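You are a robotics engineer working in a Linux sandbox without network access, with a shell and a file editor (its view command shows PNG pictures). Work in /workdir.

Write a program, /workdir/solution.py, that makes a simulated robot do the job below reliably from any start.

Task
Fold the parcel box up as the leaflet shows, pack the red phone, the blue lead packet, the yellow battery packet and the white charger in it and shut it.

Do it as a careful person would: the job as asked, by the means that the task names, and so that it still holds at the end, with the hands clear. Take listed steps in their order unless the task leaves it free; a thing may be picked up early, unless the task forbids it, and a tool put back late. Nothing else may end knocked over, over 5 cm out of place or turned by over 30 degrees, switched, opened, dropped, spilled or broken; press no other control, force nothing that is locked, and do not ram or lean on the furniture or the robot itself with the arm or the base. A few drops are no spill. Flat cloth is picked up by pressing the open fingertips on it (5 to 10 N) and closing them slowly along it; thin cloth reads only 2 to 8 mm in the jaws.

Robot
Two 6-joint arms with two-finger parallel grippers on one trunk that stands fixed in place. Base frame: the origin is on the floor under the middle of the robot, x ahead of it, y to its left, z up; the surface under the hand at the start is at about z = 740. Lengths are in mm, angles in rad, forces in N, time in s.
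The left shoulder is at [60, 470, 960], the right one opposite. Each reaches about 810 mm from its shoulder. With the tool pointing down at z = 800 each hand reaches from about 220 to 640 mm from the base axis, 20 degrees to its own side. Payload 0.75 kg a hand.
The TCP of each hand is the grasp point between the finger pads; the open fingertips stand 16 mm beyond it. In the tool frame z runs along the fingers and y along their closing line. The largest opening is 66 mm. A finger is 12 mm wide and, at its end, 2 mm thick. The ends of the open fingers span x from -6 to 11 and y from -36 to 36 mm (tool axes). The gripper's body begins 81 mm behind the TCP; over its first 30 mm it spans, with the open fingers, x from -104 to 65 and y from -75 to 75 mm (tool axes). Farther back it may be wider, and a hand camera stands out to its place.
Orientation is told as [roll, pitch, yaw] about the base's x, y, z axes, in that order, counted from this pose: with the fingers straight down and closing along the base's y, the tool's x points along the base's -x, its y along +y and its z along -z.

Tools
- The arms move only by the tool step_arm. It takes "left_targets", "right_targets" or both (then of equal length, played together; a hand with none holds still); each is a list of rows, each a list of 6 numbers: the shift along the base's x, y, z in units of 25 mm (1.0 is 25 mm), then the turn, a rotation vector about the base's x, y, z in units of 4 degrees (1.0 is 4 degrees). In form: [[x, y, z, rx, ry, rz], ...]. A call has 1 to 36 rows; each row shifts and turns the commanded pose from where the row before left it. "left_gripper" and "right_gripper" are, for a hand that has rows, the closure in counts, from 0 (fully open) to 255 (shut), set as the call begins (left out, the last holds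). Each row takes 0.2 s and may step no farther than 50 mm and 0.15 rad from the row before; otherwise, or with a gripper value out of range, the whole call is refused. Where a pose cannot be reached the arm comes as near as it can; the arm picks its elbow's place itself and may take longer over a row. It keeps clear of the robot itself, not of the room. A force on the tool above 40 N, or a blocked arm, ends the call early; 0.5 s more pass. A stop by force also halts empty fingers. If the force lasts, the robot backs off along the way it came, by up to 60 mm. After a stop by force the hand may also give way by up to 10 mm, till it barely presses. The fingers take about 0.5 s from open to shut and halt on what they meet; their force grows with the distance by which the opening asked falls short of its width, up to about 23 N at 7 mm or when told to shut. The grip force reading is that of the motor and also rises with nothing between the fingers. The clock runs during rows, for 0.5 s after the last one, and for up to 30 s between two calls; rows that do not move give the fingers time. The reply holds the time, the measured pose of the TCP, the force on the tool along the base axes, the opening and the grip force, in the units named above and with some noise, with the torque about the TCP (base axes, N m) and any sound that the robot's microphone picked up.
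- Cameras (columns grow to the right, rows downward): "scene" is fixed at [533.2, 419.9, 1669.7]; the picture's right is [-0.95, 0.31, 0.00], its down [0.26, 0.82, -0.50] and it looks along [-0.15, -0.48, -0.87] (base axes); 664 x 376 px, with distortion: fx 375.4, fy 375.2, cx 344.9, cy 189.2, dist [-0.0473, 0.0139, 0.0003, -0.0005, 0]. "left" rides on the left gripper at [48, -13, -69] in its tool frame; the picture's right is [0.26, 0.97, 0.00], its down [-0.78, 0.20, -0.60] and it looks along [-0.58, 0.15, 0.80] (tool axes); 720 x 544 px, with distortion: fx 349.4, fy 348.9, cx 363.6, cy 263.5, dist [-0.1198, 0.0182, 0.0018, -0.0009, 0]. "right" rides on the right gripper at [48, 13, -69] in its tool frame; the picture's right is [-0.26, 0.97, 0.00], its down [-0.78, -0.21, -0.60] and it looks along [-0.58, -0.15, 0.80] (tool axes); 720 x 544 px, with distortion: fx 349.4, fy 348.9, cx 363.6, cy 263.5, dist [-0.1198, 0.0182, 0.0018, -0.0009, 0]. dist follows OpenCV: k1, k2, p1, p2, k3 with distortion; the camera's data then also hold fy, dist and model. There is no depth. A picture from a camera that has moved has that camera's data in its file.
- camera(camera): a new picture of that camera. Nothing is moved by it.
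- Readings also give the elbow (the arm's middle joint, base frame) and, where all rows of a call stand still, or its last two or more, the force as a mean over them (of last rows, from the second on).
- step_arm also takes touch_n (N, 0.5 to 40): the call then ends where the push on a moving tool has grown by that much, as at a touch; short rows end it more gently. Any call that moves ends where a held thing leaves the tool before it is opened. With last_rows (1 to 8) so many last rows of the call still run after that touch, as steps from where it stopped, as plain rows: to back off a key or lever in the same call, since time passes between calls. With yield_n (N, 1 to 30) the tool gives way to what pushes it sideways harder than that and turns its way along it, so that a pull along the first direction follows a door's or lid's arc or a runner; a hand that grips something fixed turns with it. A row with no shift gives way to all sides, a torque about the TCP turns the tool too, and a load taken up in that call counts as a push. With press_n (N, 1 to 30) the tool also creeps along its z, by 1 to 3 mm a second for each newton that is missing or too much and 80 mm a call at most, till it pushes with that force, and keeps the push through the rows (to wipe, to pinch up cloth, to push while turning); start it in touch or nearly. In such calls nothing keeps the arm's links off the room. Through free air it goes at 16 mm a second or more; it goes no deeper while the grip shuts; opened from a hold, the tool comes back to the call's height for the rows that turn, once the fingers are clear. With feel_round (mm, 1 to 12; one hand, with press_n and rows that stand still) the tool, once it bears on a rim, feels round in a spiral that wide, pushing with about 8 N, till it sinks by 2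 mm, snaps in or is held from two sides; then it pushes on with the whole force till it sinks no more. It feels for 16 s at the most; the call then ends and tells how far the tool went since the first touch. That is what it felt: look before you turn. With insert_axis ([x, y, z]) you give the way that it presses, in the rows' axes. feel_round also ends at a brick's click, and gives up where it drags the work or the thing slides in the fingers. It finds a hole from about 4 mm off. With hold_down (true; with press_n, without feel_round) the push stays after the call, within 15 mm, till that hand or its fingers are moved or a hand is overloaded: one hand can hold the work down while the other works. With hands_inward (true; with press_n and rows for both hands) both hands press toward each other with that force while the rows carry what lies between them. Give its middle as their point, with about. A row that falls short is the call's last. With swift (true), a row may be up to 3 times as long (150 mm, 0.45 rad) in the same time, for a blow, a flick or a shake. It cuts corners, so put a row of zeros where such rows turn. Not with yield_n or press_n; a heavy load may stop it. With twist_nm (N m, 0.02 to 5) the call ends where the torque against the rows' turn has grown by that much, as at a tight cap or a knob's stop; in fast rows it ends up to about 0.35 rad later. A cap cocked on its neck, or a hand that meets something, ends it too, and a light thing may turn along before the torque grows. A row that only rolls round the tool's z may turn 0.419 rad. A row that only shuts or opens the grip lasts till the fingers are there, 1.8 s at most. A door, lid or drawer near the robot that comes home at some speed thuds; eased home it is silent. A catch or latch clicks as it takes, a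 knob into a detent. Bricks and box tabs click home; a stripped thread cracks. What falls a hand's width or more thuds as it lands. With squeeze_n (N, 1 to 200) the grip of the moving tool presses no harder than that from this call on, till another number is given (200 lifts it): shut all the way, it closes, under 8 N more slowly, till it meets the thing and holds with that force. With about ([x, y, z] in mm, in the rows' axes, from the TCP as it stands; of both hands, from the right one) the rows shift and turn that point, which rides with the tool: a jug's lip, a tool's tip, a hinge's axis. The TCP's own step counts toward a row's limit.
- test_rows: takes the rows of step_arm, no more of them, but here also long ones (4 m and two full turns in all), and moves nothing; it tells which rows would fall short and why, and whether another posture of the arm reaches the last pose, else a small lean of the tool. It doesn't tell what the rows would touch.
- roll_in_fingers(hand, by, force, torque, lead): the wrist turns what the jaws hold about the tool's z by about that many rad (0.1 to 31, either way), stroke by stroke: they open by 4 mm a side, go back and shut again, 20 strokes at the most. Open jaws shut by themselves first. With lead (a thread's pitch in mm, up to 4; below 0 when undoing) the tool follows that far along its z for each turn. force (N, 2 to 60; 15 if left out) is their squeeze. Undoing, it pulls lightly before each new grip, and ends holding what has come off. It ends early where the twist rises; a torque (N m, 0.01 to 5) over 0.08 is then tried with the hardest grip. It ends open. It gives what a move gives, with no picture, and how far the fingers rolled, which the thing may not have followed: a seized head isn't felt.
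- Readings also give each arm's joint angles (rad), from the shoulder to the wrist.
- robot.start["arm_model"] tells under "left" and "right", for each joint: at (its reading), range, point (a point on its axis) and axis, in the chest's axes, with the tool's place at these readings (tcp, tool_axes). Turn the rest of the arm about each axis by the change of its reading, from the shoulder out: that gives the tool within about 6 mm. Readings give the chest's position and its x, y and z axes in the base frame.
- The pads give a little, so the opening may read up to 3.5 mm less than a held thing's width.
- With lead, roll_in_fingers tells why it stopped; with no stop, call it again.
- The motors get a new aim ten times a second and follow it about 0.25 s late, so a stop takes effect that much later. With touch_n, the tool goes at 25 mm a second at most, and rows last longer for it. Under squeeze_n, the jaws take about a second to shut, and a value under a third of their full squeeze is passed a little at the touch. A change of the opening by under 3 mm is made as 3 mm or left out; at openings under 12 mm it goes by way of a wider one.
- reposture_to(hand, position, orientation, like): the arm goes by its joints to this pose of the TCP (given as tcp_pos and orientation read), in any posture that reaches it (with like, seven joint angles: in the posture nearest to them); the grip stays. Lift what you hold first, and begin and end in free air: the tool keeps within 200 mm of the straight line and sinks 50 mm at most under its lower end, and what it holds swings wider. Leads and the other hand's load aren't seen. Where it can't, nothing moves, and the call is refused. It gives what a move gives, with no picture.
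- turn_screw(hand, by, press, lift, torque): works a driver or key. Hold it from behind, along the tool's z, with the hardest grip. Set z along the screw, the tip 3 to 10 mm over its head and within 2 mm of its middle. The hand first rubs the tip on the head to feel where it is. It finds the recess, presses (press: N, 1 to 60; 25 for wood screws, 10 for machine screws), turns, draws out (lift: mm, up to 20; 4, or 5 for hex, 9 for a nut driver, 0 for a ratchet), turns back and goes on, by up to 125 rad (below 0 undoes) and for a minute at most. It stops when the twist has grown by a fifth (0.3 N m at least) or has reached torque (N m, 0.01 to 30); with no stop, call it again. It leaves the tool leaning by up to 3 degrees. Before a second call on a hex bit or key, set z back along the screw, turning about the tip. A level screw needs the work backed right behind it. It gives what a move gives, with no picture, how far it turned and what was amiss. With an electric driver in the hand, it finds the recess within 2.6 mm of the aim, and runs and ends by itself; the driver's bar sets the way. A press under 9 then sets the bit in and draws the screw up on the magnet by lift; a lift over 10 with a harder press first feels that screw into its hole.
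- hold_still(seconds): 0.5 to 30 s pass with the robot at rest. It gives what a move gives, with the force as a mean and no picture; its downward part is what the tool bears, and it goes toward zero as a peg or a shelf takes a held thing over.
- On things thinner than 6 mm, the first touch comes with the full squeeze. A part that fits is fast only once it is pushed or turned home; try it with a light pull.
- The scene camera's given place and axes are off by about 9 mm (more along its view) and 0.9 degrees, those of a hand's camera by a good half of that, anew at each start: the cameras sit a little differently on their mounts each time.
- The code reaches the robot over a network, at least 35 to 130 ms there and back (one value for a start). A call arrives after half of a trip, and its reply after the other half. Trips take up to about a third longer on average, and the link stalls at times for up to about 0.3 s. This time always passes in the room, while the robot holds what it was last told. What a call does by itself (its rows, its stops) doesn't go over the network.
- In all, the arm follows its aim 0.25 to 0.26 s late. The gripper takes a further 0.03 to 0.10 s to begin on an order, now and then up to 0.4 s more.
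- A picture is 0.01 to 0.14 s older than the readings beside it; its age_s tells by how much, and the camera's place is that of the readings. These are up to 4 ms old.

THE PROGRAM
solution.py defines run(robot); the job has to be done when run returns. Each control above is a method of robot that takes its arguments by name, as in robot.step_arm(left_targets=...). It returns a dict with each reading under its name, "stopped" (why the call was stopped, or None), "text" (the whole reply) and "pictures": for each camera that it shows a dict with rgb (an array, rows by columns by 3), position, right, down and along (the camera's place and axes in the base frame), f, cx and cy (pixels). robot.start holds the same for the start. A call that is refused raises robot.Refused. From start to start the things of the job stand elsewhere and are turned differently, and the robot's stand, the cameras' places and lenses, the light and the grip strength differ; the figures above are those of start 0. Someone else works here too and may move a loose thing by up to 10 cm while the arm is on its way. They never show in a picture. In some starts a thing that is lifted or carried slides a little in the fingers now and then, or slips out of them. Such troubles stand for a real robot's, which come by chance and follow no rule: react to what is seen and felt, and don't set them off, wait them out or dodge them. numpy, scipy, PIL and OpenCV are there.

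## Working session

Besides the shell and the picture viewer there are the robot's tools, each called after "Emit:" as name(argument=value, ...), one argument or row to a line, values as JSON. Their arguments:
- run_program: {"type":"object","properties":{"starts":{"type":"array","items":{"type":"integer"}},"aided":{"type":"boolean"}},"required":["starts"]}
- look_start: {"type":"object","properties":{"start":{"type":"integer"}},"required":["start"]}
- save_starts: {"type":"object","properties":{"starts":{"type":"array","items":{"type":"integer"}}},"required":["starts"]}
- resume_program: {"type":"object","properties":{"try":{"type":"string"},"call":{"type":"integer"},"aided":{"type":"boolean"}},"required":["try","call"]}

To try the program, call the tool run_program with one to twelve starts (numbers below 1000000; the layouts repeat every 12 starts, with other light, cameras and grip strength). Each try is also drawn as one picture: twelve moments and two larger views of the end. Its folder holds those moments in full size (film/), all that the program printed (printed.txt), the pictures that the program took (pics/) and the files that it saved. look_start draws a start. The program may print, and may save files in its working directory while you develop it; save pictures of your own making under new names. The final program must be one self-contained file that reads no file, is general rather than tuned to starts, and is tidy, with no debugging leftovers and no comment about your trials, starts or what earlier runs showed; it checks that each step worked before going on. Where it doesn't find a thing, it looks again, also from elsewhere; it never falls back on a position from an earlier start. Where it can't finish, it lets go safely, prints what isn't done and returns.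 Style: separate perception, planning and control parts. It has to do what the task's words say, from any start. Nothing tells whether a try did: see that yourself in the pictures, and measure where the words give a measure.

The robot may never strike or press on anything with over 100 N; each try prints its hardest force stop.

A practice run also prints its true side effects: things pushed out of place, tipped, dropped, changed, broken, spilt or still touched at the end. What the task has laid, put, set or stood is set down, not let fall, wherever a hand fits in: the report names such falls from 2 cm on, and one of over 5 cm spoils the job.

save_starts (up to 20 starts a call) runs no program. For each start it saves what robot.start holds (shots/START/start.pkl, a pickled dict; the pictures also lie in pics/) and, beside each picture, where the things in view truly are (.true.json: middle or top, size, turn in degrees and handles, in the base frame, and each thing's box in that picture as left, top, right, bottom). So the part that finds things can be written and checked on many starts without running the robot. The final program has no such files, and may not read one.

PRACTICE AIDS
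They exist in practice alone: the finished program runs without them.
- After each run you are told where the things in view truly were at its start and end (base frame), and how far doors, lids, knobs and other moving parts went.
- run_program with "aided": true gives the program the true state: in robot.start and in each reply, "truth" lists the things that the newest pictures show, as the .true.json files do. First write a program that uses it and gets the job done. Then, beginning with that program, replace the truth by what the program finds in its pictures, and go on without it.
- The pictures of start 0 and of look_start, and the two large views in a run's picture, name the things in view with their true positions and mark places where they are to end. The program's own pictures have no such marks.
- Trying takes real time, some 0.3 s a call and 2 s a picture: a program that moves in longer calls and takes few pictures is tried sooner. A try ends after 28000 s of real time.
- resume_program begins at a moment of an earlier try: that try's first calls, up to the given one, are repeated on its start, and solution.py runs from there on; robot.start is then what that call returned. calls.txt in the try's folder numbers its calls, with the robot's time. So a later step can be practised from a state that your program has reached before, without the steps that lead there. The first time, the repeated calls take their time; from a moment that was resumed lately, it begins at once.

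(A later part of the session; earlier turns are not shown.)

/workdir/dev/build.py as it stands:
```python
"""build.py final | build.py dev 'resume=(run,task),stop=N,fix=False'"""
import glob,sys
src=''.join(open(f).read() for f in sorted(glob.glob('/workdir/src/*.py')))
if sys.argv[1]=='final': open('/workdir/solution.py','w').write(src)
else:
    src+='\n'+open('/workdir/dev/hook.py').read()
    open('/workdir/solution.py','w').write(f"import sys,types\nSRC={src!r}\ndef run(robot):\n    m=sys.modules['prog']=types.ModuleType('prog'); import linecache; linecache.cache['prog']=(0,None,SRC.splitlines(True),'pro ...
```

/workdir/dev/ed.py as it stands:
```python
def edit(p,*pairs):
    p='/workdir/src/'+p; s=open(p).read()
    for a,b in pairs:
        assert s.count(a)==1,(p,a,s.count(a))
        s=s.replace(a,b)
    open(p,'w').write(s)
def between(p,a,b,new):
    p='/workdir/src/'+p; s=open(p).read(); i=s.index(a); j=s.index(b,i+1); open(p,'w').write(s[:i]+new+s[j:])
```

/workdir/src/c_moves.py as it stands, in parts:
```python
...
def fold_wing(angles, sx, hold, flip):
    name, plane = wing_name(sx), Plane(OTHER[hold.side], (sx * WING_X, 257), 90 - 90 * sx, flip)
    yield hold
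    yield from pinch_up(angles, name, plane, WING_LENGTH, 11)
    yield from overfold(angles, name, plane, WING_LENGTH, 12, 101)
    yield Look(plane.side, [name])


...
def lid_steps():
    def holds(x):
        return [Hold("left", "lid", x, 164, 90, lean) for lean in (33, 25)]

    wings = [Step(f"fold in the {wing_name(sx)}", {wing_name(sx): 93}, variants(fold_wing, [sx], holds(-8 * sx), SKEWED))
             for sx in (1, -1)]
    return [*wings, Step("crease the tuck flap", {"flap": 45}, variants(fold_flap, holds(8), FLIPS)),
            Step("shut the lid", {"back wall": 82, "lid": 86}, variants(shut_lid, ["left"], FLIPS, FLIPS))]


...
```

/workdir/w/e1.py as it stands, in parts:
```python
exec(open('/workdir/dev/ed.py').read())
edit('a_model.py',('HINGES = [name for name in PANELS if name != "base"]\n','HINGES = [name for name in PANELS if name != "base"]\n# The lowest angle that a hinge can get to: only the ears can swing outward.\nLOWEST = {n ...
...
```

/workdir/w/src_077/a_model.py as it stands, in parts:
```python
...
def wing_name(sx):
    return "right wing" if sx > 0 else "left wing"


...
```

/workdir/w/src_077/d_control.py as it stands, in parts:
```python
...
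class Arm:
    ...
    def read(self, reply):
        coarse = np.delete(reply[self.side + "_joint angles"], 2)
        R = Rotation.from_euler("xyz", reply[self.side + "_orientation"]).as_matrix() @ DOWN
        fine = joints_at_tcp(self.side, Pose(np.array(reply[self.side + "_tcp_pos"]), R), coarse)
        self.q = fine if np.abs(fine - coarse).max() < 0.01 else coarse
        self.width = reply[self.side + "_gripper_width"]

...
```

```bash
cd /workdir && for d in runs/07[25]_start*; do echo -n "${d:5} "; grep "look" $d/log.txt | tail -1 | sed 's/.*\] //' | tr ' ' '\n' | grep -E "^(rw|lw|flap|lid|bw)=" | tr '\n' ' '; echo -n " | "; sed -n '/^== 14/,$p' $d/log.txt | grep -o " [rl]w=[0-9]*" | head -2 | tr -d '\n'; echo; done; sed -n 381,525p src/c_moves.py; grep -n "WING\|FLAP\|SIDE_X" src/a_model.py | head
```

```text
072_start12 lid=94(91) flap=85 lw=100  |  rw=100 lw=101
072_start13 lid=94(91) flap=86 rw=100 lw=100  |  rw=100 lw=101
072_start14 lid=94(91) flap=86 rw=100 lw=101  |  rw=100 lw=101
072_start15 lid=94(90) flap=86 rw=99 lw=101  |  rw=100 lw=102
072_start16 lid=94(91) flap=86 rw=100(103) lw=101  |  rw=101 lw=102
072_start17 bw=88 lid=94(90) flap=85 rw=100  |  rw=101 lw=102
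072_start18 lid=94 flap=86 rw=100 lw=100  |  rw=101 lw=101
072_start19 lid=94(91) flap=86 rw=99 lw=100  |  rw=100 lw=101
072_start20  | 
072_start21 lid=94(91) flap=86 rw=100 lw=101  |  rw=101 lw=101
072_start22 lid=94(91) flap=86 rw=100 lw=101  |  rw=100 lw=101
072_start23 lid=94(91) flap=86 rw=100 lw=101  |  rw=100 lw=102
075_start36 lid=86 flap=92(87) lw=109(102)  |  rw=100 lw=102
075_start37 lid=89 flap=90(87) rw=100 lw=100  |  rw=101 lw=101
075_start38 lid=94 flap=86 rw=101 lw=101  |  rw=101 lw=102
075_start39 lid=94 flap=86 rw=99 lw=101  |  rw=100 lw=102
075_start40 lid=94(91) flap=86 rw=100(103) lw=101  |  rw=101 lw=102
075_start41 bw=88 lid=94(90) flap=86 rw=100 lw=101  |  rw=101 lw=102
075_start42 lid=94(92) flap=86 rw=100(103) lw=100  |  rw=101 lw=101
075_start43 flap=17(14)  | 
075_start44 lid=94(91) flap=86 rw=100 lw=101  |  rw=101 lw=101
075_start45 lid=94(91) flap=85 rw=100 lw=100  |  rw=101 lw=101
075_start46 lid=94(91) flap=86 rw=100 lw=100  |  rw=100 lw=101
075_start47 bw=88 lid=94(91) flap=86 rw=100 lw=101  |  rw=100 lw=101
LID_CHAIN = ("back wall", "lid", "flap")


def flap_point(wall, lid, flap, radius, behind=SKIN):
    return lid_point(wall, lid, FLAP_Y - LID_Y, 0) + along(radius, wall + lid + flap, behind)


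def lift_lid(angles, plane):
    """Takes the flat lid up by its flap; let go from above, it stays high enough for a finger to get under it."""
    side = plane.side

    def at(pose, radius=32):
        return plane.aim(flap_point(*pose, radius, 0), sum(pose) - 90, 0)

    yield Approach(side, at([angles[name] for name in LID_CHAIN], 85), 44)
    now = np.array([angles[name] for name in LID_CHAIN])
    top = np.array([36, 15, now[2] - 8])
    yield Move(side, [at(now, 60), at(now)], free=True)
    yield Move(side, [at(now)], SHUT, wait=1)
    yield Move(side, [at(now + share * (top - now)) for share in np.linspace(0.2, 1, 5)], wait=2)
    yield Move(side, [at(top), at(top), at(top, 70), at(top, 110)], OPEN, pace=12, free=True)
    yield Expect({"back wall": (-1, 6, 30), "lid": (-1, 7, 24), "flap": (20, top[2], 90)})
    yield Look(side, ["back wall", "lid"])


def scoop_lid(angles, plane):
    """Gets a finger's pad under the lid's end and swings it upright, after which it stays half raised."""
    side = plane.side

    def under(wall, lid, gap=0, back=0):
        slope = np.interp(wall + lid, (15, 90), (32, 55))
        tip = lid_point(wall, lid, FLAP_Y - LID_Y) + along(-18, max(slope, wall + lid), gap) + along(back, slope)
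        return plane.aim(tip, slope - 90, OPEN / 2)

    yield Approach(side, under(angles["back wall"], angles["lid"], 10, 70), OPEN)
    now = np.array([angles["back wall"], angles["lid"]])
    yield Move(side, [under(*now, 10)], pace=12, free=True)
    yield Move(side, [under(*(now + share * ((85, 18) - now))) for share in np.linspace(0, 1, 10)], pace=10, wait=3)
    yield Move(side, [under(70, 14), under(55, 12), under(42, 10, 12), under(42, 10, 12, 75)], pace=14, free=True)
    yield Expect({"back wall": (-1, 36, 70), "lid": (-1, 9, 36), "flap": (20, angles["flap"], 90)})
    yield Look(side, ["back wall", "lid"])


def bring_lid_forward(angles, plane):
    """Stands the back wall up and leaves the lid half shut, with the hand behind it."""
    side, wall, lid = plane.side, angles["back wall"], angles["lid"]

    def behind_lid(wall, lid, radius, roll, gap=SKIN, shift=(0, 0)):
        return plane.aim(lid_point(wall, lid, radius, gap) + shift, roll, -OPEN / 2 - 2)

    def behind_wall(wall, gap=SKIN):
        return plane.aim(along(46, wall, gap), -46, -2)

    if lid < 30:
        radius = np.interp(wall + lid, (20, 50), (135, 110))
        yield Approach(side, behind_lid(wall, lid, radius, -62, 12, (75, 15)), OPEN)
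        yield Move(side, [behind_lid(wall, lid, radius, -62, 12), behind_lid(wall, lid, radius, -62)], pace=10)
        yield Move(side, [behind_lid(wall + share * (60 - wall), lid + share * (18 - lid), radius - 20 * share, -62)
                          for share in (0.33, 0.66, 1)], pace=10)
        yield Move(side, [behind_lid(*pose, -46) for pose in ((75, 22, 70), (90, 30, 50), (90, 45, 50), (90, 60, 50))], wait=1)
    else:
        yield Approach(side, backed(behind_wall(wall, 16), 70), OPEN)
        yield Move(side, [backed(behind_wall(wall, 16), 40)], SHUT, wait=0.4, free=True)
        yield Move(side, [behind_wall(wall, 16), *map(behind_wall, np.linspace(wall, 93, 4))], wait=1)
    yield Expect({"back wall": (90, 90, 90), "lid": (30, max(lid, 54), max(lid + 10, 72))})


def on_lid(plane, lid, roll, width=OPEN, force=0):
    return plane.aim(lid_point(90, lid, 125), roll, width / 2, (0, -force))


def tuck_flap(angles, plane):
    """Takes the lid's corner between the fingers, bends the flap under and lowers it into the box.

    A flap that has gone in holds the lid down when it is let go; else it is taken anew and bent further."""
    side = plane.side

    def astride(lid, flap, on_lid, on_flap, rise=0):
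        upper, lower = lid_point(90, lid, FLAP_Y - LID_Y - on_lid), flap_point(90, lid, flap, on_flap)
        span = upper - lower
        return plane.aim((upper + lower) / 2 + (0, rise), np.degrees(np.arctan2(span[1], span[0])), 0), min(np.hypot(*span), OPEN)

    yield Look(side, ["lid"])
    for bent in (128, 134, 140):
        if angles["lid"] > 76:
            return
        yield Look(side, ["flap"])
        yield Approach(side, astride(angles["lid"], angles["flap"], 28, 42, 40)[0], OPEN)
        lid, flap = angles["lid"], angles["flap"]
        yield Move(side, [astride(lid, flap, 28, 42, 5)[0]], free=True)
        for stage in (((lid + 62) / 2, (flap + 74) / 2, 29, 42), (61, 82, 31, 42), (62, 102, 33, 40), (63, bent, 35, 36),
                      (69, bent, 35, 32), (73, bent - 4, 35, 29), (77, bent - 14, 35, 25)):
            aim, width = astride(*stage)
            yield Move(side, [aim], width, pace=5, wait=0.4 if stage[0] == 77 else 0.2)
        yield Expect({"lid": (77, 77, 77)}, side)
        if angles["lid"] == 77:
            yield Move(side, [on_lid(plane, 80, 8, 34)])
            yield Move(side, [on_lid(plane, 82, 8)], OPEN, wait=0.4)
        yield Move(side, [raised(on_lid(plane, 82, 8), 65)], OPEN, wait=2, free=True)
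        yield Expect({"back wall": (88, 88, 88), "lid": (45, 83, 94), "flap": (10, 92, 105)})
        yield Look(side, ["lid"])
    if angles["lid"] <= 76:
        raise Trouble("the flap does not go into the box")


def shut_lid(angles, side, flip, back_flip):
    """One hand stops the box from sliding while the other brings the lid forward; then it tucks the flap in."""
    backer = OTHER[side]
    back, front = Plane(backer, (0, BACK_Y), 90, back_flip), Plane(side, (0, BACK_Y), 90, flip)

    def before_box(y, z):
        return aim_at((0, y, z), tool(90, 62), (TIP_BACK, 0, 0))

    yield Leave(side)
    yield Look(backer, ["back wall", "lid"])
    if angles["back wall"] + angles["lid"] < 10:
        yield from lift_lid(angles, back)
    yield Approach(side, before_box(-135, 85), 30)
    yield Move(side, [before_box(-110, 42), before_box(-84, 40)])
    if angles["lid"] > 35:
        yield Expect({name: (10, angles[name], 96) for name in LID_CHAIN})
        yield Look(backer, ["back wall", "lid"])
    if 8 < angles["back wall"] + angles["lid"] < 32:
        yield from scoop_lid(angles, back)
    if angles["back wall"] + angles["lid"] < 30:
        raise Trouble("the lid does not come up")
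    yield from bring_lid_forward(angles, back)
    yield Move(side, [before_box(-135, 45), before_box(-165, 110)], pace=14, free=True)
    yield from tuck_flap(angles, front)
    yield Approach(side, raised(on_lid(front, 82, 8), 65), OPEN)
    yield Move(side, [on_lid(front, 80, 8), on_lid(front, 90, 5), on_lid(front, 90, 5, force=8)], pace=5, wait=4)
    yield Expect({"back wall": (90, 90, 90), "lid": (92, 92, 92), "flap": (87, 87, 87)})
    yield Move(backer, [back.aim((20, 106), -46, 0), back.aim((80, 148), -35, 0)], pace=10, free=True)
    yield Move(side, [on_lid(front, 90, 5), raised(on_lid(front, 90, 5), 110)], pace=12, free=True)
    yield Leave(backer)
    yield Expect({"back wall": (30, 89, 92), "lid": (30, 93, 100)})
    yield Look(side, ["back wall", "lid"])


# ---- things ----

# Play is how much wider than the thing the fingers are as they come down.
Grasp = namedtuple("Grasp", "side azimuth lean spin play", defaults=(18,))
CARRY, HOVER, PULL_OPENING = 75.0, 85.0, 22.0

230:SIDE_X, SIDE_LENGTH, EAR_Y = 101.5, 55.1, 78.3
232:BACK_Y, LID_Y, FLAP_Y, FLAP_EDGE = 81.6, 136.8, 290.5, 339.0
233:WING_X, WING_LENGTH = 98.0, 47.5
262:    wing = [(WING_X, 143), (108, 144.5), (117, 150.5), (126.5, 161), (136.5, 177.5), (145.5, 197),
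263:            (145.5, 266.5), (WING_X, 283.5)]
265:        "base": panel(None, (0, 0), (0, 1), strip(SIDE_X, FRONT_Y, BACK_Y)),
270:        "lid": panel("back wall", (0, LID_Y), (0, 1), strip(WING_X, LID_Y, FLAP_Y)),
271:        "flap": panel("lid", (0, FLAP_Y), (0, 1), strip(94, FLAP_Y, FLAP_EDGE, 82)),
274:        side = [(sx * x, y) for x in (SIDE_X, SIDE_X + SIDE_LENGTH) for y in (-EAR_Y, EAR_Y)]
275:        panels[side_name(sx)] = panel("base", (sx * SIDE_X, 0), (sx, 0), side)
```

```bash
cd /workdir && cat > w/e.py <<'EOF'
exec(open('/workdir/dev/ed.py').read())
edit('c_moves.py',("WING_LENGTH, 12, 101)","WING_LENGTH, 12, 96)"),("{wing_name(sx): 93}","{wing_name(sx): 91}"))
EOF
python w/e.py; python dev/build.py dev 'most=12,calls=1000'
```

```text
(no output)
```

Emit:
run_program(
  starts=[72,73,74,75,76,77,78,79,80,81,82,83],
  aided=true,
)

```text
start 72: the program ran to its end; ended at 89 s after 32 calls; force stops 0; side effects: none; picture: runs/081_start72/film.png
truly, at the start (base frame, mm): parcel box middle [303.0, -151.0, 741.0], turned 115.0 degrees; red phone middle [639.0, 120.0, 748.0], turned 115.0 degrees; parcel box inside top [302.0, -152.0, 743.0], turned 115.0 degrees; blue lead packet middle [553.0, 205.0, 750.0], turned 30.0 degrees; yellow battery packet middle [612.0, -126.0, 748.0], turned -28.0 degrees; white charger middle [531.0, 45.0, 752.0], turned -153.0 degrees; parcel box left side middle [358.0, -268.0, 741.0], turned to 0.0 degrees (shut 90.0, open 0.0); parcel box left front ear middle [455.0, -223.0, 741.0], turned to -0.0 degrees (shut 90.0, open 0.0); parcel box front wall middle [402.0, -105.0, 741.0], turned to -0.0 degrees (shut 90.0, open 0.0); parcel box left back ear middle [261.0, -314.0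, 741.0], turned to 0.0 degrees (shut 90.0, open 0.0); parcel box wall top middle [430.0, -92.0, 741.0], turned to -0.0 degrees (shut 90.0, open 0.0); parcel box back wall middle [204.0, -198.0, 741.0], turned to -0.0 degrees (shut 90.0, open 0.0); parcel box inner wall middle [458.0, -79.0, 741.0], turned to -0.0 degrees (shut 90.0, open 0.0); parcel box right side middle [249.0, -35.0, 741.0], turned to 0.0 degrees (shut 90.0, open 0.0); parcel box right front ear middle [346.0, 11.0, 741.0], turned to -0.0 degrees (shut 90.0, open 0.0); parcel box left lid wing middle [157.0, -350.0, 741.0], turned to 0.0 degrees (shut 90.0, open 0.0)
truly, at the end (base frame, mm): parcel box middle [303.0, -151.0, 741.0], turned 115.0 degrees; red phone middle [622.0, 104.0, 748.0], turned 92.0 degrees; parcel box inside top [302.0, -152.0, 743.0], turned 115.0 degrees; blue lead packet middle [553.0, 205.0, 750.0], turned 30.0 degrees; yellow battery packet middle [612.0, -126.0, 748.0], turned -28.0 degrees; white charger middle [530.0, 45.0, 752.0], turned -152.0 degrees; parcel box left back ear middle [261.0, -314.0, 741.0], turned to 0.0 degrees (shut 90.0, open 0.0); parcel box left side middle [358.0, -268.0, 741.0], turned to 0.0 degrees (shut 90.0, open 0.0); parcel box left lid wing middle [157.0, -350.0, 741.0], turned to 0.0 degrees (shut 90.0, open 0.0); box leaflet middle [605.0, -436.0, 873.0], turned -131.0 degrees
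truly, parts that move: parcel box left side turns from 90 (shut) to 0 (open) degrees: 0 at the start, 0 to 0 on the way, 0 at the end; parcel box left front ear turns from 90 (shut) to 0 (open) degrees: -0 at the start, -0 to -0 on the way, -0 at the end; parcel box front wall turns from 90 (shut) to 0 (open) degrees: -0 at the start, -0 to -0 on the way, -0 at the end; parcel box left back ear turns from 90 (shut) to 0 (open) degrees: 0 at the start, 0 to 0 on the way, 0 at the end; parcel box wall top turns from 90 (shut) to 0 (open) degrees: -0 at the start, -0 to -0 on the way, -0 at the end; parcel box back wall turns from 90 (shut) to 0 (open) degrees: -0 at the start, -0 to -0 on the way, -0 at the end; parcel box inner wall turns from 90 (shut) to 0 (open) degrees: -0 at the start, -0 to -0 on the way, -0 at the end; parcel box right side turns from 90 (shut) to 0 (open) degrees: 0 at the start, 0 to 0 on the way, 0 at the end
Trying again: there is no free place for the red phone.
Trying again: there is no free place for the red phone.
Trying again: there is no free place for the red phone.
Trying again: there is no free place for the red phone.
Trying again: there is no free place for the red phone.
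Trying again: there is no free place for the red phone.
FAILED in 1 Trouble('there is no free place for the red phone')

start 73: the program ran to its end; ended at 1096 s after 458 calls; force stops 1, the hardest at 40 N; side effects: none; picture: runs/081_start73/film.png
truly, at the start (base frame, mm): parcel box middle [444.0, -54.0, 741.0], turned -171.0 degrees; red phone middle [352.0, 239.0, 748.0], turned -94.0 degrees; parcel box inside top [444.0, -55.0, 743.0], turned -171.0 degrees; blue lead packet middle [389.0, 373.0, 750.0], turned 129.0 degrees; yellow battery packet middle [508.0, 243.0, 748.0], turned 152.0 degrees; white charger middle [536.0, 360.0, 752.0], turned 126.0 degrees; parcel box right side middle [316.0, -75.0, 741.0], turned to 0.0 degrees (shut 90.0, open 0.0); parcel box right front ear middle [299.0, 32.0, 741.0], turned to -0.0 degrees (shut 90.0, open 0.0); parcel box front wall middle [426.0, 54.0, 741.0], turned to -0.0 degrees (shut 90.0, open 0.0); parcel box right back ear middle [334.0, -181.0, 741.0], turned to 0.0 degrees (shut 90.0, open 0.0); parcel box wall top middle [421.0, 85.0, 741.0], turned to -0.0 degrees (shut 90.0, open 0.0); parcel box inner wall middle [416.0, 115.0, 741.0], turned to -0.0 degrees (shut 90.0, open 0.0); parcel box back wall middle [462.0, -161.0, 741.0], turned to -0.0 degrees (shut 90.0, open 0.0); parcel box right lid wing middle [362.0, -287.0, 741.0], turned to 0.0 degrees (shut 90.0, open 0.0); parcel box left side middle [571.0, -33.0, 741.0], turned to 0.0 degrees (shut 90.0, open 0.0); parcel box left front ear middle [554.0, 74.0, 741.0], turned to -0.0 degrees (shut 90.0, open 0.0)
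truly, at the end (base frame, mm): parcel box inside top [408.0, 62.0, 743.0], turned 179.0 degrees; parcel box wall top middle [408.0, 143.0, 797.0], turned to 85.9 degrees (shut 90.0, open 0.0)
truly, parts that move: parcel box right side turns from 90 (shut) to 0 (open) degrees: 0 at the start, 0 to 149.3 on the way, 89.7 at the end; parcel box right front ear turns from 90 (shut) to 0 (open) degrees: -0 at the start, -38.4 to 156.4 on the way, 89.6 at the end; parcel box front wall turns from 90 (shut) to 0 (open) degrees: -0 at the start, -0.2 to 90.5 on the way, 89.5 at the end; parcel box right back ear turns from 90 (shut) to 0 (open) degrees: 0 at the start, -38.3 to 156.3 on the way, 89.6 at the end; parcel box wall top turns from 90 (shut) to 0 (open) degrees: -0 at the start, -0.2 to 86.6 on the way, 85.9 at the end; parcel box inner wall turns from 90 (shut) to 0 (open) degrees: -0 at the start, -4.5 to 154.6 on the way, 93.4 at the end; parcel box back wall turns from 90 (shut) to 0 (open) degrees: -0 at the start, -1.1 to 90.5 on the way, 87.9 at the end; parcel box right lid wing turns from 90 (shut) to 0 (open) degrees: 0 at the start, 0 to 164.5 on the way, 95.2 at the end
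Trying again: stopped in row 12 (left hand): the force on the tool passed its limit at 40 N.
DONE

start 74: the program ran to its end; ended at 1181 s after 491 calls; force stops 0; side effects: none; picture: runs/081_start74/film.png
truly, at the start (base frame, mm): parcel box middle [350.0, -34.0, 741.0], turned 162.0 degrees; red phone middle [313.0, 240.0, 748.0], turned -107.0 degrees; parcel box inside top [350.0, -36.0, 743.0], turned 162.0 degrees; blue lead packet middle [402.0, 370.0, 750.0], turned -160.0 degrees; yellow battery packet middle [567.0, 298.0, 748.0], turned 94.0 degrees; white charger middle [436.0, 222.0, 752.0], turned -42.0 degrees; parcel box front wall middle [383.0, 70.0, 741.0], turned to -0.0 degrees (shut 90.0, open 0.0); parcel box wall top middle [392.0, 100.0, 741.0], turned to -0.0 degrees (shut 90.0, open 0.0); parcel box right side middle [227.0, 5.0, 741.0], turned to -0.0 degrees (shut 90.0, open 0.0); parcel box left side middle [473.0, -73.0, 741.0], turned to 0.0 degrees (shut 90.0, open 0.0); parcel box back wall middle [317.0, -138.0, 741.0], turned to -0.0 degrees (shut 90.0, open 0.0); parcel box inner wall middle [401.0, 128.0, 741.0], turned to -0.0 degrees (shut 90.0, open 0.0); parcel box left front ear middle [505.0, 30.0, 741.0], turned to -0.0 degrees (shut 90.0, open 0.0); parcel box right back ear middle [195.0, -98.0, 741.0], turned to 0.0 degrees (shut 90.0, open 0.0); parcel box left back ear middle [441.0, -176.0, 741.0], turned to 0.0 degrees (shut 90.0, open 0.0); parcel box lid middle [286.0, -237.0, 741.0], turned to -0.0 degrees (shut 90.0, open 0.0)
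truly, at the end (base frame, mm): parcel box middle [392.0, 81.0, 741.0], turned 179.0 degrees; parcel box inside top [392.0, 79.0, 743.0], turned 179.0 degrees; parcel box wall top middle [393.0, 159.0, 797.0], turned to 80.2 degrees (shut 90.0, open 0.0); parcel box front wall middle [393.0, 162.0, 769.0], turned to 89.6 degrees (shut 90.0, open 0.0)
truly, parts that move: parcel box front wall turns from 90 (shut) to 0 (open) degrees: -0 at the start, -0.2 to 90.6 on the way, 89.6 at the end; parcel box wall top turns from 90 (shut) to 0 (open) degrees: -0 at the start, -0.1 to 81 on the way, 80.2 at the end; parcel box right side turns from 90 (shut) to 0 (open) degrees: -0 at the start, -0 to 150.7 on the way, 89.7 at the end; parcel box left side turns from 90 (shut) to 0 (open) degrees: 0 at the start, 0 to 158.7 on the way, 89.7 at the end; parcel box back wall turns from 90 (shut) to 0 (open) degrees: -0 at the start, -1.2 to 90.5 on the way, 87.8 at the end; parcel box inner wall turns from 90 (shut) to 0 (open) degrees: -0 at the start, -6.2 to 154.5 on the way, 99 at the end; parcel box left front ear turns from 90 (shut) to 0 (open) degrees: -0 at the start, -70.3 to 156.7 on the way, 89.6 at the end; parcel box right back ear turns from 90 (shut) to 0 (open) degrees: 0 at the start, -43.7 to 155.4 on the way, 89.5 at the end
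DONE

start 75: the program ran to its end; ended at 1144 s after 494 calls; force stops 0; side effects: none; picture: runs/081_start75/film.png
truly, at the start (base frame, mm): parcel box middle [401.0, -126.0, 741.0], turned -155.0 degrees; red phone middle [287.0, 128.0, 748.0], turned -112.0 degrees; parcel box inside top [402.0, -128.0, 743.0], turned -155.0 degrees; blue lead packet middle [357.0, 233.0, 750.0], turned -67.0 degrees; yellow battery packet middle [460.0, 168.0, 748.0], turned -28.0 degrees; white charger middle [515.0, 287.0, 752.0], turned -12.0 degrees; parcel box right front ear middle [239.0, -84.0, 741.0], turned to -0.0 degrees (shut 90.0, open 0.0); parcel box left front ear middle [472.0, 26.0, 741.0], turned to -0.0 degrees (shut 90.0, open 0.0); parcel box right side middle [284.0, -181.0, 741.0], turned to 0.0 degrees (shut 90.0, open 0.0); parcel box front wall middle [354.0, -27.0, 741.0], turned to -0.0 degrees (shut 90.0, open 0.0); parcel box wall top middle [341.0, 1.0, 741.0], turned to -0.0 degrees (shut 90.0, open 0.0); parcel box inner wall middle [328.0, 28.0, 741.0], turned to -0.0 degrees (shut 90.0, open 0.0); parcel box right back ear middle [330.0, -278.0, 741.0], turned to 0.0 degrees (shut 90.0, open 0.0); parcel box back wall middle [448.0, -225.0, 741.0], turned to -0.0 degrees (shut 90.0, open 0.0); parcel box left side middle [518.0, -71.0, 741.0], turned to 0.0 degrees (shut 90.0, open 0.0); parcel box left back ear middle [564.0, -168.0, 741.0], turned to 0.0 degrees (shut 90.0, open 0.0)
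truly, at the end (base frame, mm): parcel box middle [395.0, 55.0, 741.0], turned -176.0 degrees; parcel box inside top [395.0, 53.0, 743.0], turned -176.0 degrees; parcel box wall top middle [389.0, 133.0, 797.0], turned to 85.7 degrees (shut 90.0, open 0.0)
truly, parts that move: parcel box right front ear turns from 90 (shut) to 0 (open) degrees: -0 at the start, -36.2 to 155.4 on the way, 89.6 at the end; parcel box left front ear turns from 90 (shut) to 0 (open) degrees: -0 at the start, -68.4 to 155.5 on the way, 89.6 at the end; parcel box right side turns from 90 (shut) to 0 (open) degrees: 0 at the start, 0 to 148.9 on the way, 89 at the end; parcel box front wall turns from 90 (shut) to 0 (open) degrees: -0 at the start, -0.2 to 90.6 on the way, 89.5 at the end; parcel box wall top turns from 90 (shut) to 0 (open) degrees: -0 at the start, -0 to 86.5 on the way, 85.7 at the end; parcel box inner wall turns from 90 (shut) to 0 (open) degrees: -0 at the start, -2.5 to 154.6 on the way, 93.6 at the end; parcel box right back ear turns from 90 (shut) to 0 (open) degrees: 0 at the start, -36.2 to 155.9 on the way, 89.8 at the end; parcel box back wall turns from 90 (shut) to 0 (open) degrees: -0 at the start, -1.4 to 90.5 on the way, 87.9 at the end
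DONE

start 76: the program ran to its end; ended at 1165 s after 484 calls; force stops 2, the hardest at 40 N; side effects: none; picture: runs/081_start76/film.png
truly, at the start (base frame, mm): parcel box middle [411.0, -31.0, 741.0], turned 153.0 degrees; red phone middle [316.0, 262.0, 748.0], turned -175.0 degrees; parcel box inside top [410.0, -32.0, 743.0], turned 153.0 degrees; blue lead packet middle [455.0, 350.0, 750.0], turned -151.0 degrees; yellow battery packet middle [593.0, 164.0, 748.0], turned -94.0 degrees; white charger middle [543.0, 335.0, 752.0], turned 88.0 degrees; parcel box back wall middle [362.0, -128.0, 741.0], turned to -0.0 degrees (shut 90.0, open 0.0); parcel box right side middle [296.0, 28.0, 741.0], turned to 0.0 degrees (shut 90.0, open 0.0); parcel box right back ear middle [247.0, -69.0, 741.0], turned to 0.0 degrees (shut 90.0, open 0.0); parcel box front wall middle [460.0, 67.0, 741.0], turned to -0.0 degrees (shut 90.0, open 0.0); parcel box right front ear middle [344.0, 123.0, 741.0], turned to -0.0 degrees (shut 90.0, open 0.0); parcel box lid middle [315.0, -221.0, 741.0], turned to -0.0 degrees (shut 90.0, open 0.0); parcel box left side middle [526.0, -89.0, 741.0], turned to 0.0 degrees (shut 90.0, open 0.0); parcel box wall top middle [474.0, 94.0, 741.0], turned to -0.0 degrees (shut 90.0, open 0.0); parcel box right lid wing middle [208.0, -171.0, 741.0], turned to 0.0 degrees (shut 90.0, open 0.0); parcel box left back ear middle [477.0, -185.0, 741.0], turned to 0.0 degrees (shut 90.0, open 0.0)
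truly, at the end (base frame, mm): parcel box middle [405.0, 61.0, 741.0], turned 173.0 degrees; parcel box inside top [405.0, 60.0, 743.0], turned 173.0 degrees; parcel box wall top middle [415.0, 139.0, 797.0], turned to 83.9 degrees (shut 90.0, open 0.0)
truly, parts that move: parcel box back wall turns from 90 (shut) to 0 (open) degrees: -0 at the start, -1.2 to 90.5 on the way, 87.9 at the end; parcel box right side turns from 90 (shut) to 0 (open) degrees: 0 at the start, 0 to 151.3 on the way, 89.7 at the end; parcel box right back ear turns from 90 (shut) to 0 (open) degrees: 0 at the start, -46 to 157.3 on the way, 89.5 at the end; parcel box front wall turns from 90 (shut) to 0 (open) degrees: -0 at the start, -0.2 to 90.6 on the way, 89.5 at the end; parcel box right front ear turns from 90 (shut) to 0 (open) degrees: -0 at the start, -46 to 156.1 on the way, 89.6 at the end; parcel box lid turns from 90 (shut) to 0 (open) degrees: -0 at the start, -0.2 to 94.4 on the way, 94.4 at the end; parcel box left side turns from 90 (shut) to 0 (open) degrees: 0 at the start, 0 to 157.9 on the way, 89.7 at the end; parcel box wall top turns from 90 (shut) to 0 (open) degrees: -0 at the start, -0.2 to 84.8 on the way, 83.9 at the end
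Trying again: stopped in row 9 (left hand): the force on the tool passed its limit at 40 N.
Trying again: stopped in row 11 (left hand): the force on the tool passed its limit at 40 N.
DONE

start 77: the program ran to its end; ended at 1136 s after 483 calls; force stops 0; side effects: none; picture: runs/081_start77/film.png
truly, at the start (base frame, mm): parcel box middle [348.0, -112.0, 741.0], turned -169.0 degrees; red phone middle [316.0, 163.0, 748.0], turned -101.0 degrees; parcel box inside top [348.0, -114.0, 743.0], turned -169.0 degrees; blue lead packet middle [278.0, 288.0, 750.0], turned 45.0 degrees; yellow battery packet middle [455.0, 115.0, 748.0], turned 37.0 degrees; white charger middle [397.0, 389.0, 752.0], turned -83.0 degrees; parcel box front wall middle [327.0, -5.0, 741.0], turned to -0.0 degrees (shut 90.0, open 0.0); parcel box wall top middle [321.0, 25.0, 741.0], turned to -0.0 degrees (shut 90.0, open 0.0); parcel box right front ear middle [201.0, -31.0, 741.0], turned to -0.0 degrees (shut 90.0, open 0.0); parcel box inner wall middle [316.0, 55.0, 741.0], turned to -0.0 degrees (shut 90.0, open 0.0); parcel box right side middle [221.0, -137.0, 741.0], turned to 0.0 degrees (shut 90.0, open 0.0); parcel box left front ear middle [454.0, 18.0, 741.0], turned to -0.0 degrees (shut 90.0, open 0.0); parcel box left side middle [475.0, -88.0, 741.0], turned to 0.0 degrees (shut 90.0, open 0.0); parcel box back wall middle [368.0, -220.0, 741.0], turned to -0.0 degrees (shut 90.0, open 0.0); parcel box right back ear middle [241.0, -242.0, 741.0], turned to 0.0 degrees (shut 90.0, open 0.0); parcel box left back ear middle [495.0, -194.0, 741.0], turned to 0.0 degrees (shut 90.0, open 0.0)
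truly, at the end (base frame, mm): parcel box middle [398.0, 81.0, 741.0], turned -178.0 degrees; parcel box inside top [398.0, 80.0, 743.0], turned -178.0 degrees; parcel box wall top middle [396.0, 160.0, 796.0], turned to 90.6 degrees (shut 90.0, open 0.0); parcel box front wall middle [396.0, 163.0, 769.0], turned to 89.5 degrees (shut 90.0, open 0.0); parcel box inner wall middle [396.0, 156.0, 769.0], turned to 88.7 degrees (shut 90.0, open 0.0)
truly, parts that move: parcel box front wall turns from 90 (shut) to 0 (open) degrees: -0 at the start, -0.2 to 90.6 on the way, 89.5 at the end; parcel box wall top turns from 90 (shut) to 0 (open) degrees: -0 at the start, -0.1 to 92.4 on the way, 90.6 at the end; parcel box right front ear turns from 90 (shut) to 0 (open) degrees: -0 at the start, -44.7 to 156.4 on the way, 89.6 at the end; parcel box inner wall turns from 90 (shut) to 0 (open) degrees: -0 at the start, -5.2 to 154.6 on the way, 88.7 at the end; parcel box right side turns from 90 (shut) to 0 (open) degrees: 0 at the start, 0 to 150.9 on the way, 89.2 at the end; parcel box left front ear turns from 90 (shut) to 0 (open) degrees: -0 at the start, -67.1 to 154.8 on the way, 89.6 at the end; parcel box left side turns from 90 (shut) to 0 (open) degrees: 0 at the start, 0 to 157.9 on the way, 89.7 at the end; parcel box back wall turns from 90 (shut) to 0 (open) degrees: -0 at the start, -1.2 to 90.5 on the way, 87.8 at the end
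Trying again: the fingers missed the red phone.
Trying again: the red phone has been moved.
DONE

start 78: the program ran to its end; ended at 1176 s after 482 calls; force stops 0; side effects: none; picture: runs/081_start78/film.png
truly, at the start (base frame, mm): parcel box middle [346.0, -171.0, 741.0], turned -177.0 degrees; red phone middle [323.0, 135.0, 748.0], turned -68.0 degrees; parcel box inside top [346.0, -172.0, 743.0], turned -177.0 degrees; blue lead packet middle [306.0, 265.0, 750.0], turned 157.0 degrees; yellow battery packet middle [513.0, 137.0, 748.0], turned -102.0 degrees; white charger middle [434.0, 358.0, 752.0], turned -176.0 degrees; parcel box front wall middle [341.0, -61.0, 741.0], turned to -0.0 degrees (shut 90.0, open 0.0); parcel box wall top middle [339.0, -31.0, 741.0], turned to -0.0 degrees (shut 90.0, open 0.0); parcel box inner wall middle [338.0, 0.0, 741.0], turned to -0.0 degrees (shut 90.0, open 0.0); parcel box right front ear middle [212.0, -69.0, 741.0], turned to -0.0 degrees (shut 90.0, open 0.0); parcel box left front ear middle [470.0, -57.0, 741.0], turned to -0.0 degrees (shut 90.0, open 0.0); parcel box right side middle [217.0, -177.0, 741.0], turned to 0.0 degrees (shut 90.0, open 0.0); parcel box left side middle [475.0, -164.0, 741.0], turned to 0.0 degrees (shut 90.0, open 0.0); parcel box back wall middle [351.0, -280.0, 741.0], turned to -0.0 degrees (shut 90.0, open 0.0); parcel box right back ear middle [222.0, -284.0, 741.0], turned to 0.0 degrees (shut 90.0, open 0.0); parcel box left back ear middle [480.0, -272.0, 741.0], turned to 0.0 degrees (shut 90.0, open 0.0)
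truly, at the end (base frame, mm): parcel box middle [402.0, 57.0, 741.0], turned 175.0 degrees; parcel box inside top [402.0, 55.0, 743.0], turned 175.0 degrees; parcel box wall top middle [409.0, 135.0, 797.0], turned to 84.4 degrees (shut 90.0, open 0.0)
truly, parts that move: parcel box front wall turns from 90 (shut) to 0 (open) degrees: -0 at the start, -0.2 to 90.6 on the way, 89.5 at the end; parcel box wall top turns from 90 (shut) to 0 (open) degrees: -0 at the start, -0 to 85.4 on the way, 84.4 at the end; parcel box inner wall turns from 90 (shut) to 0 (open) degrees: -0 at the start, -9.9 to 154.6 on the way, 94.8 at the end; parcel box right front ear turns from 90 (shut) to 0 (open) degrees: -0 at the start, -48.9 to 157.5 on the way, 89.6 at the end; parcel box left front ear turns from 90 (shut) to 0 (open) degrees: -0 at the start, -66.9 to 158.1 on the way, 89.6 at the end; parcel box right side turns from 90 (shut) to 0 (open) degrees: 0 at the start, 0 to 152.1 on the way, 89.6 at the end; parcel box left side turns from 90 (shut) to 0 (open) degrees: 0 at the start, 0 to 157.6 on the way, 89.7 at the end; parcel box back wall turns from 90 (shut) to 0 (open) degrees: -0 at the start, -0.8 to 90.5 on the way, 87.8 at the end
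DONE

start 79: the program ran to its end; ended at 1117 s after 456 calls; force stops 0; side effects: none; picture: runs/081_start79/film.png
truly, at the start (base frame, mm): parcel box middle [374.0, -13.0, 741.0], turned -173.0 degrees; red phone middle [289.0, 369.0, 748.0], turned -99.0 degrees; parcel box inside top [375.0, -14.0, 743.0], turned -173.0 degrees; blue lead packet middle [414.0, 263.0, 750.0], turned 144.0 degrees; yellow battery packet middle [570.0, 366.0, 748.0], turned 21.0 degrees; white charger middle [302.0, 276.0, 752.0], turned 53.0 degrees; parcel box front wall middle [361.0, 96.0, 741.0], turned to -0.0 degrees (shut 90.0, open 0.0); parcel box right side middle [246.0, -28.0, 741.0], turned to 0.0 degrees (shut 90.0, open 0.0); parcel box back wall middle [387.0, -121.0, 741.0], turned to -0.0 degrees (shut 90.0, open 0.0); parcel box wall top middle [358.0, 127.0, 741.0], turned to -0.0 degrees (shut 90.0, open 0.0); parcel box right front ear middle [233.0, 79.0, 741.0], turned to -0.0 degrees (shut 90.0, open 0.0); parcel box left side middle [503.0, 3.0, 741.0], turned to 0.0 degrees (shut 90.0, open 0.0); parcel box right back ear middle [259.0, -135.0, 741.0], turned to 0.0 degrees (shut 90.0, open 0.0); parcel box inner wall middle [354.0, 157.0, 741.0], turned to -0.0 degrees (shut 90.0, open 0.0); parcel box left front ear middle [490.0, 110.0, 741.0], turned to -0.0 degrees (shut 90.0, open 0.0); parcel box left back ear middle [515.0, -104.0, 741.0], turned to 0.0 degrees (shut 90.0, open 0.0)
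truly, at the end (base frame, mm): parcel box middle [406.0, 71.0, 741.0], turned 175.0 degrees; parcel box inside top [406.0, 69.0, 743.0], turned 175.0 degrees; parcel box wall top middle [413.0, 149.0, 797.0], turned to 86.2 degrees (shut 90.0, open 0.0); parcel box right front ear middle [341.0, 156.0, 769.0], turned to 89.6 degrees (shut 90.0, open 0.0)
truly, parts that move: parcel box front wall turns from 90 (shut) to 0 (open) degrees: -0 at the start, -0.2 to 90.6 on the way, 89.5 at the end; parcel box right side turns from 90 (shut) to 0 (open) degrees: 0 at the start, 0 to 152 on the way, 89.3 at the end; parcel box back wall turns from 90 (shut) to 0 (open) degrees: -0 at the start, -1.4 to 90.5 on the way, 87.9 at the end; parcel box wall top turns from 90 (shut) to 0 (open) degrees: -0 at the start, -0.1 to 87.4 on the way, 86.2 at the end; parcel box right front ear turns from 90 (shut) to 0 (open) degrees: -0 at the start, -48.5 to 155.2 on the way, 89.6 at the end; parcel box left side turns from 90 (shut) to 0 (open) degrees: 0 at the start, 0 to 157.3 on the way, 89.7 at the end; parcel box right back ear turns from 90 (shut) to 0 (open) degrees: 0 at the start, -48.5 to 155.8 on the way, 89.6 at the end; parcel box inner wall turns from 90 (shut) to 0 (open) degrees: -0 at the start, -3.4 to 154.6 on the way, 93.1 at the end
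DONE

start 80: the program ran to its end; ended at 1310 s after 551 calls; force stops 1, the hardest at 40 N; side effects: none; picture: runs/081_start80/film.png
truly, at the start (base frame, mm): parcel box middle [379.0, -165.0, 741.0], turned 166.0 degrees; red phone middle [420.0, 102.0, 748.0], turned -102.0 degrees; parcel box inside top [379.0, -166.0, 743.0], turned 166.0 degrees; blue lead packet middle [426.0, 279.0, 750.0], turned 21.0 degrees; yellow battery packet middle [565.0, 122.0, 748.0], turned -43.0 degrees; white charger middle [275.0, 238.0, 752.0], turned -142.0 degrees; parcel box front wall middle [405.0, -59.0, 741.0], turned to -0.0 degrees (shut 90.0, open 0.0); parcel box right front ear middle [279.0, -30.0, 741.0], turned to -0.0 degrees (shut 90.0, open 0.0); parcel box wall top middle [412.0, -29.0, 741.0], turned to -0.0 degrees (shut 90.0, open 0.0); parcel box inner wall middle [419.0, 1.0, 741.0], turned to -0.0 degrees (shut 90.0, open 0.0); parcel box right side middle [254.0, -134.0, 741.0], turned to 0.0 degrees (shut 90.0, open 0.0); parcel box left front ear middle [530.0, -90.0, 741.0], turned to -0.0 degrees (shut 90.0, open 0.0); parcel box left side middle [505.0, -195.0, 741.0], turned to 0.0 degrees (shut 90.0, open 0.0); parcel box back wall middle [354.0, -271.0, 741.0], turned to -0.0 degrees (shut 90.0, open 0.0); parcel box right back ear middle [229.0, -239.0, 741.0], turned to 0.0 degrees (shut 90.0, open 0.0); parcel box left back ear middle [480.0, -300.0, 741.0], turned to 0.0 degrees (shut 90.0, open 0.0)
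truly, at the end (base frame, mm): parcel box middle [415.0, 70.0, 741.0], turned 170.0 degrees; parcel box inside top [415.0, 68.0, 743.0], turned 170.0 degrees; parcel box wall top middle [428.0, 147.0, 797.0], turned to 85.5 degrees (shut 90.0, open 0.0)
truly, parts that move: parcel box front wall turns from 90 (shut) to 0 (open) degrees: -0 at the start, -0.2 to 90.6 on the way, 89.5 at the end; parcel box right front ear turns from 90 (shut) to 0 (open) degrees: -0 at the start, -37.2 to 155.6 on the way, 89.6 at the end; parcel box wall top turns from 90 (shut) to 0 (open) degrees: -0 at the start, -0.1 to 86.4 on the way, 85.5 at the end; parcel box inner wall turns from 90 (shut) to 0 (open) degrees: -0 at the start, -4.2 to 154.6 on the way, 93.7 at the end; parcel box right side turns from 90 (shut) to 0 (open) degrees: 0 at the start, 0 to 149.1 on the way, 89.1 at the end; parcel box left front ear turns from 90 (shut) to 0 (open) degrees: -0 at the start, -66.2 to 156.5 on the way, 89.6 at the end; parcel box left side turns from 90 (shut) to 0 (open) degrees: 0 at the start, 0 to 157.6 on the way, 89.7 at the end; parcel box back wall turns from 90 (shut) to 0 (open) degrees: -0 at the start, -1.1 to 90.5 on the way, 87.8 at the end
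Trying again: stopped in row 11 (left hand): the force on the tool passed its limit at 40 N.
DONE

start 81: the program ran to its end; ended at 1098 s after 462 calls; force stops 1, the hardest at 40 N; side effects: none; picture: runs/081_start81/film.png
truly, at the start (base frame, mm): parcel box middle [432.0, -58.0, 741.0], turned 178.0 degrees; red phone middle [352.0, 243.0, 748.0], turned -120.0 degrees; parcel box inside top [432.0, -60.0, 743.0], turned 178.0 degrees; blue lead packet middle [475.0, 364.0, 750.0], turned 57.0 degrees; yellow battery packet middle [589.0, 261.0, 748.0], turned 152.0 degrees; white charger middle [463.0, 276.0, 752.0], turned 46.0 degrees; parcel box right side middle [303.0, -53.0, 741.0], turned to 0.0 degrees (shut 90.0, open 0.0); parcel box right front ear middle [307.0, 55.0, 741.0], turned to -0.0 degrees (shut 90.0, open 0.0); parcel box right back ear middle [298.0, -160.0, 741.0], turned to 0.0 degrees (shut 90.0, open 0.0); parcel box front wall middle [436.0, 51.0, 741.0], turned to -0.0 degrees (shut 90.0, open 0.0); parcel box back wall middle [427.0, -167.0, 741.0], turned to -0.0 degrees (shut 90.0, open 0.0); parcel box wall top middle [437.0, 82.0, 741.0], turned to -0.0 degrees (shut 90.0, open 0.0); parcel box inner wall middle [438.0, 112.0, 741.0], turned to -0.0 degrees (shut 90.0, open 0.0); parcel box left side middle [561.0, -63.0, 741.0], turned to 0.0 degrees (shut 90.0, open 0.0); parcel box right lid wing middle [305.0, -270.0, 741.0], turned to 0.0 degrees (shut 90.0, open 0.0); parcel box left front ear middle [565.0, 44.0, 741.0], turned to -0.0 degrees (shut 90.0, open 0.0)
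truly, at the end (base frame, mm): parcel box middle [395.0, 63.0, 741.0], turned 178.0 degrees; parcel box inside top [395.0, 61.0, 743.0], turned 178.0 degrees; parcel box wall top middle [398.0, 141.0, 797.0], turned to 83.2 degrees (shut 90.0, open 0.0)
truly, parts that move: parcel box right side turns from 90 (shut) to 0 (open) degrees: 0 at the start, 0 to 150.6 on the way, 88.9 at the end; parcel box right front ear turns from 90 (shut) to 0 (open) degrees: -0 at the start, -43.4 to 156.3 on the way, 89.6 at the end; parcel box right back ear turns from 90 (shut) to 0 (open) degrees: 0 at the start, -43.3 to 155.2 on the way, 89.5 at the end; parcel box front wall turns from 90 (shut) to 0 (open) degrees: -0 at the start, -0.2 to 90.6 on the way, 89.5 at the end; parcel box back wall turns from 90 (shut) to 0 (open) degrees: -0 at the start, -1.5 to 90.5 on the way, 87.8 at the end; parcel box wall top turns from 90 (shut) to 0 (open) degrees: -0 at the start, -0 to 84.1 on the way, 83.2 at the end; parcel box inner wall turns from 90 (shut) to 0 (open) degrees: -0 at the start, -5.7 to 154.6 on the way, 96 at the end; parcel box left side turns from 90 (shut) to 0 (open) degrees: 0 at the start, 0 to 158.5 on the way, 89.7 at the end
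Trying again: stopped in row 2 (left hand): the force on the tool passed its limit at 40 N.
Trying again: the fingers missed the red phone.
Trying again: the red phone has been moved.
DONE

start 82: the program ran to its end; ended at 1105 s after 456 calls; force stops 0; side effects: none; picture: runs/081_start82/film.png
truly, at the start (base frame, mm): parcel box middle [449.0, -156.0, 741.0], turned -150.0 degrees; red phone middle [376.0, 125.0, 748.0], turned -96.0 degrees; parcel box inside top [450.0, -157.0, 743.0], turned -150.0 degrees; blue lead packet middle [429.0, 242.0, 750.0], turned -59.0 degrees; yellow battery packet middle [541.0, 215.0, 748.0], turned 153.0 degrees; white charger middle [325.0, 251.0, 752.0], turned -58.0 degrees; parcel box right front ear middle [283.0, -126.0, 741.0], turned to -0.0 degrees (shut 90.0, open 0.0); parcel box right side middle [337.0, -220.0, 741.0], turned to 0.0 degrees (shut 90.0, open 0.0); parcel box front wall middle [394.0, -61.0, 741.0], turned to -0.0 degrees (shut 90.0, open 0.0); parcel box wall top middle [379.0, -34.0, 741.0], turned to -0.0 degrees (shut 90.0, open 0.0); parcel box inner wall middle [364.0, -8.0, 741.0], turned to -0.0 degrees (shut 90.0, open 0.0); parcel box right back ear middle [390.0, -313.0, 741.0], turned to 0.0 degrees (shut 90.0, open 0.0); parcel box back wall middle [503.0, -250.0, 741.0], turned to -0.0 degrees (shut 90.0, open 0.0); parcel box left front ear middle [507.0, 2.0, 741.0], turned to -0.0 degrees (shut 90.0, open 0.0); parcel box left side middle [561.0, -91.0, 741.0], turned to 0.0 degrees (shut 90.0, open 0.0); parcel box left back ear middle [614.0, -185.0, 741.0], turned to 0.0 degrees (shut 90.0, open 0.0)
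truly, at the end (base frame, mm): parcel box middle [403.0, 55.0, 741.0], turned -179.0 degrees; parcel box inside top [404.0, 53.0, 743.0], turned -179.0 degrees; parcel box wall top middle [401.0, 133.0, 797.0], turned to 84.6 degrees (shut 90.0, open 0.0)
truly, parts that move: parcel box right front ear turns from 90 (shut) to 0 (open) degrees: -0 at the start, -39.7 to 155.9 on the way, 89.6 at the end; parcel box right side turns from 90 (shut) to 0 (open) degrees: 0 at the start, 0 to 149.6 on the way, 88.9 at the end; parcel box front wall turns from 90 (shut) to 0 (open) degrees: -0 at the start, -0.2 to 90.5 on the way, 89.5 at the end; parcel box wall top turns from 90 (shut) to 0 (open) degrees: -0 at the start, -0.1 to 85.5 on the way, 84.6 at the end; parcel box inner wall turns from 90 (shut) to 0 (open) degrees: -0 at the start, -4.1 to 154.6 on the way, 94.6 at the end; parcel box right back ear turns from 90 (shut) to 0 (open) degrees: 0 at the start, -39.7 to 156 on the way, 89.6 at the end; parcel box back wall turns from 90 (shut) to 0 (open) degrees: -0 at the start, -0.8 to 90.5 on the way, 87.8 at the end; parcel box left front ear turns from 90 (shut) to 0 (open) degrees: -0 at the start, -63.4 to 156.9 on the way, 89.6 at the end
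DONE

start 83: the program ran to its end; ended at 1210 s after 521 calls; force stops 1, the hardest at 40 N; side effects: none; picture: runs/081_start83/film.png
truly, at the start (base frame, mm): parcel box middle [430.0, -116.0, 741.0], turned 178.0 degrees; red phone middle [404.0, 221.0, 748.0], turned 88.0 degrees; parcel box inside top [430.0, -118.0, 743.0], turned 178.0 degrees; blue lead packet middle [608.0, 268.0, 750.0], turned 153.0 degrees; yellow battery packet middle [577.0, 161.0, 748.0], turned 170.0 degrees; white charger middle [546.0, 387.0, 752.0], turned -101.0 degrees; parcel box right side middle [301.0, -111.0, 741.0], turned to 0.0 degrees (shut 90.0, open 0.0); parcel box right front ear middle [305.0, -4.0, 741.0], turned to -0.0 degrees (shut 90.0, open 0.0); parcel box front wall middle [434.0, -7.0, 741.0], turned to -0.0 degrees (shut 90.0, open 0.0); parcel box right back ear middle [298.0, -219.0, 741.0], turned to 0.0 degrees (shut 90.0, open 0.0); parcel box wall top middle [436.0, 24.0, 741.0], turned to -0.0 degrees (shut 90.0, open 0.0); parcel box back wall middle [427.0, -225.0, 741.0], turned to -0.0 degrees (shut 90.0, open 0.0); parcel box inner wall middle [437.0, 54.0, 741.0], turned to -0.0 degrees (shut 90.0, open 0.0); parcel box left side middle [560.0, -121.0, 741.0], turned to 0.0 degrees (shut 90.0, open 0.0); parcel box left front ear middle [563.0, -13.0, 741.0], turned to -0.0 degrees (shut 90.0, open 0.0); parcel box right lid wing middle [305.0, -328.0, 741.0], turned to 0.0 degrees (shut 90.0, open 0.0)
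truly, at the end (base frame, mm): parcel box middle [412.0, 52.0, 741.0], turned 173.0 degrees; parcel box inside top [412.0, 51.0, 743.0], turned 173.0 degrees; parcel box wall top middle [422.0, 130.0, 797.0], turned to 83.2 degrees (shut 90.0, open 0.0)
truly, parts that move: parcel box right side turns from 90 (shut) to 0 (open) degrees: 0 at the start, 0 to 152.2 on the way, 89.6 at the end; parcel box right front ear turns from 90 (shut) to 0 (open) degrees: -0 at the start, -49.3 to 154.9 on the way, 89.6 at the end; parcel box front wall turns from 90 (shut) to 0 (open) degrees: -0 at the start, -0.2 to 90.6 on the way, 89.5 at the end; parcel box right back ear turns from 90 (shut) to 0 (open) degrees: 0 at the start, -49.3 to 156.1 on the way, 89.5 at the end; parcel box wall top turns from 90 (shut) to 0 (open) degrees: -0 at the start, -0 to 84.2 on the way, 83.2 at the end; parcel box back wall turns from 90 (shut) to 0 (open) degrees: -0 at the start, -1 to 90.5 on the way, 88 at the end; parcel box inner wall turns from 90 (shut) to 0 (open) degrees: -0 at the start, -4.8 to 154.6 on the way, 96 at the end; parcel box left side turns from 90 (shut) to 0 (open) degrees: 0 at the start, 0 to 157.2 on the way, 89.7 at the end
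Trying again: stopped in row 2 (left hand): the force on the tool passed its limit at 40 N.
Trying again: the fingers missed the red phone.
Trying again: the red phone has been moved.
DONE
```

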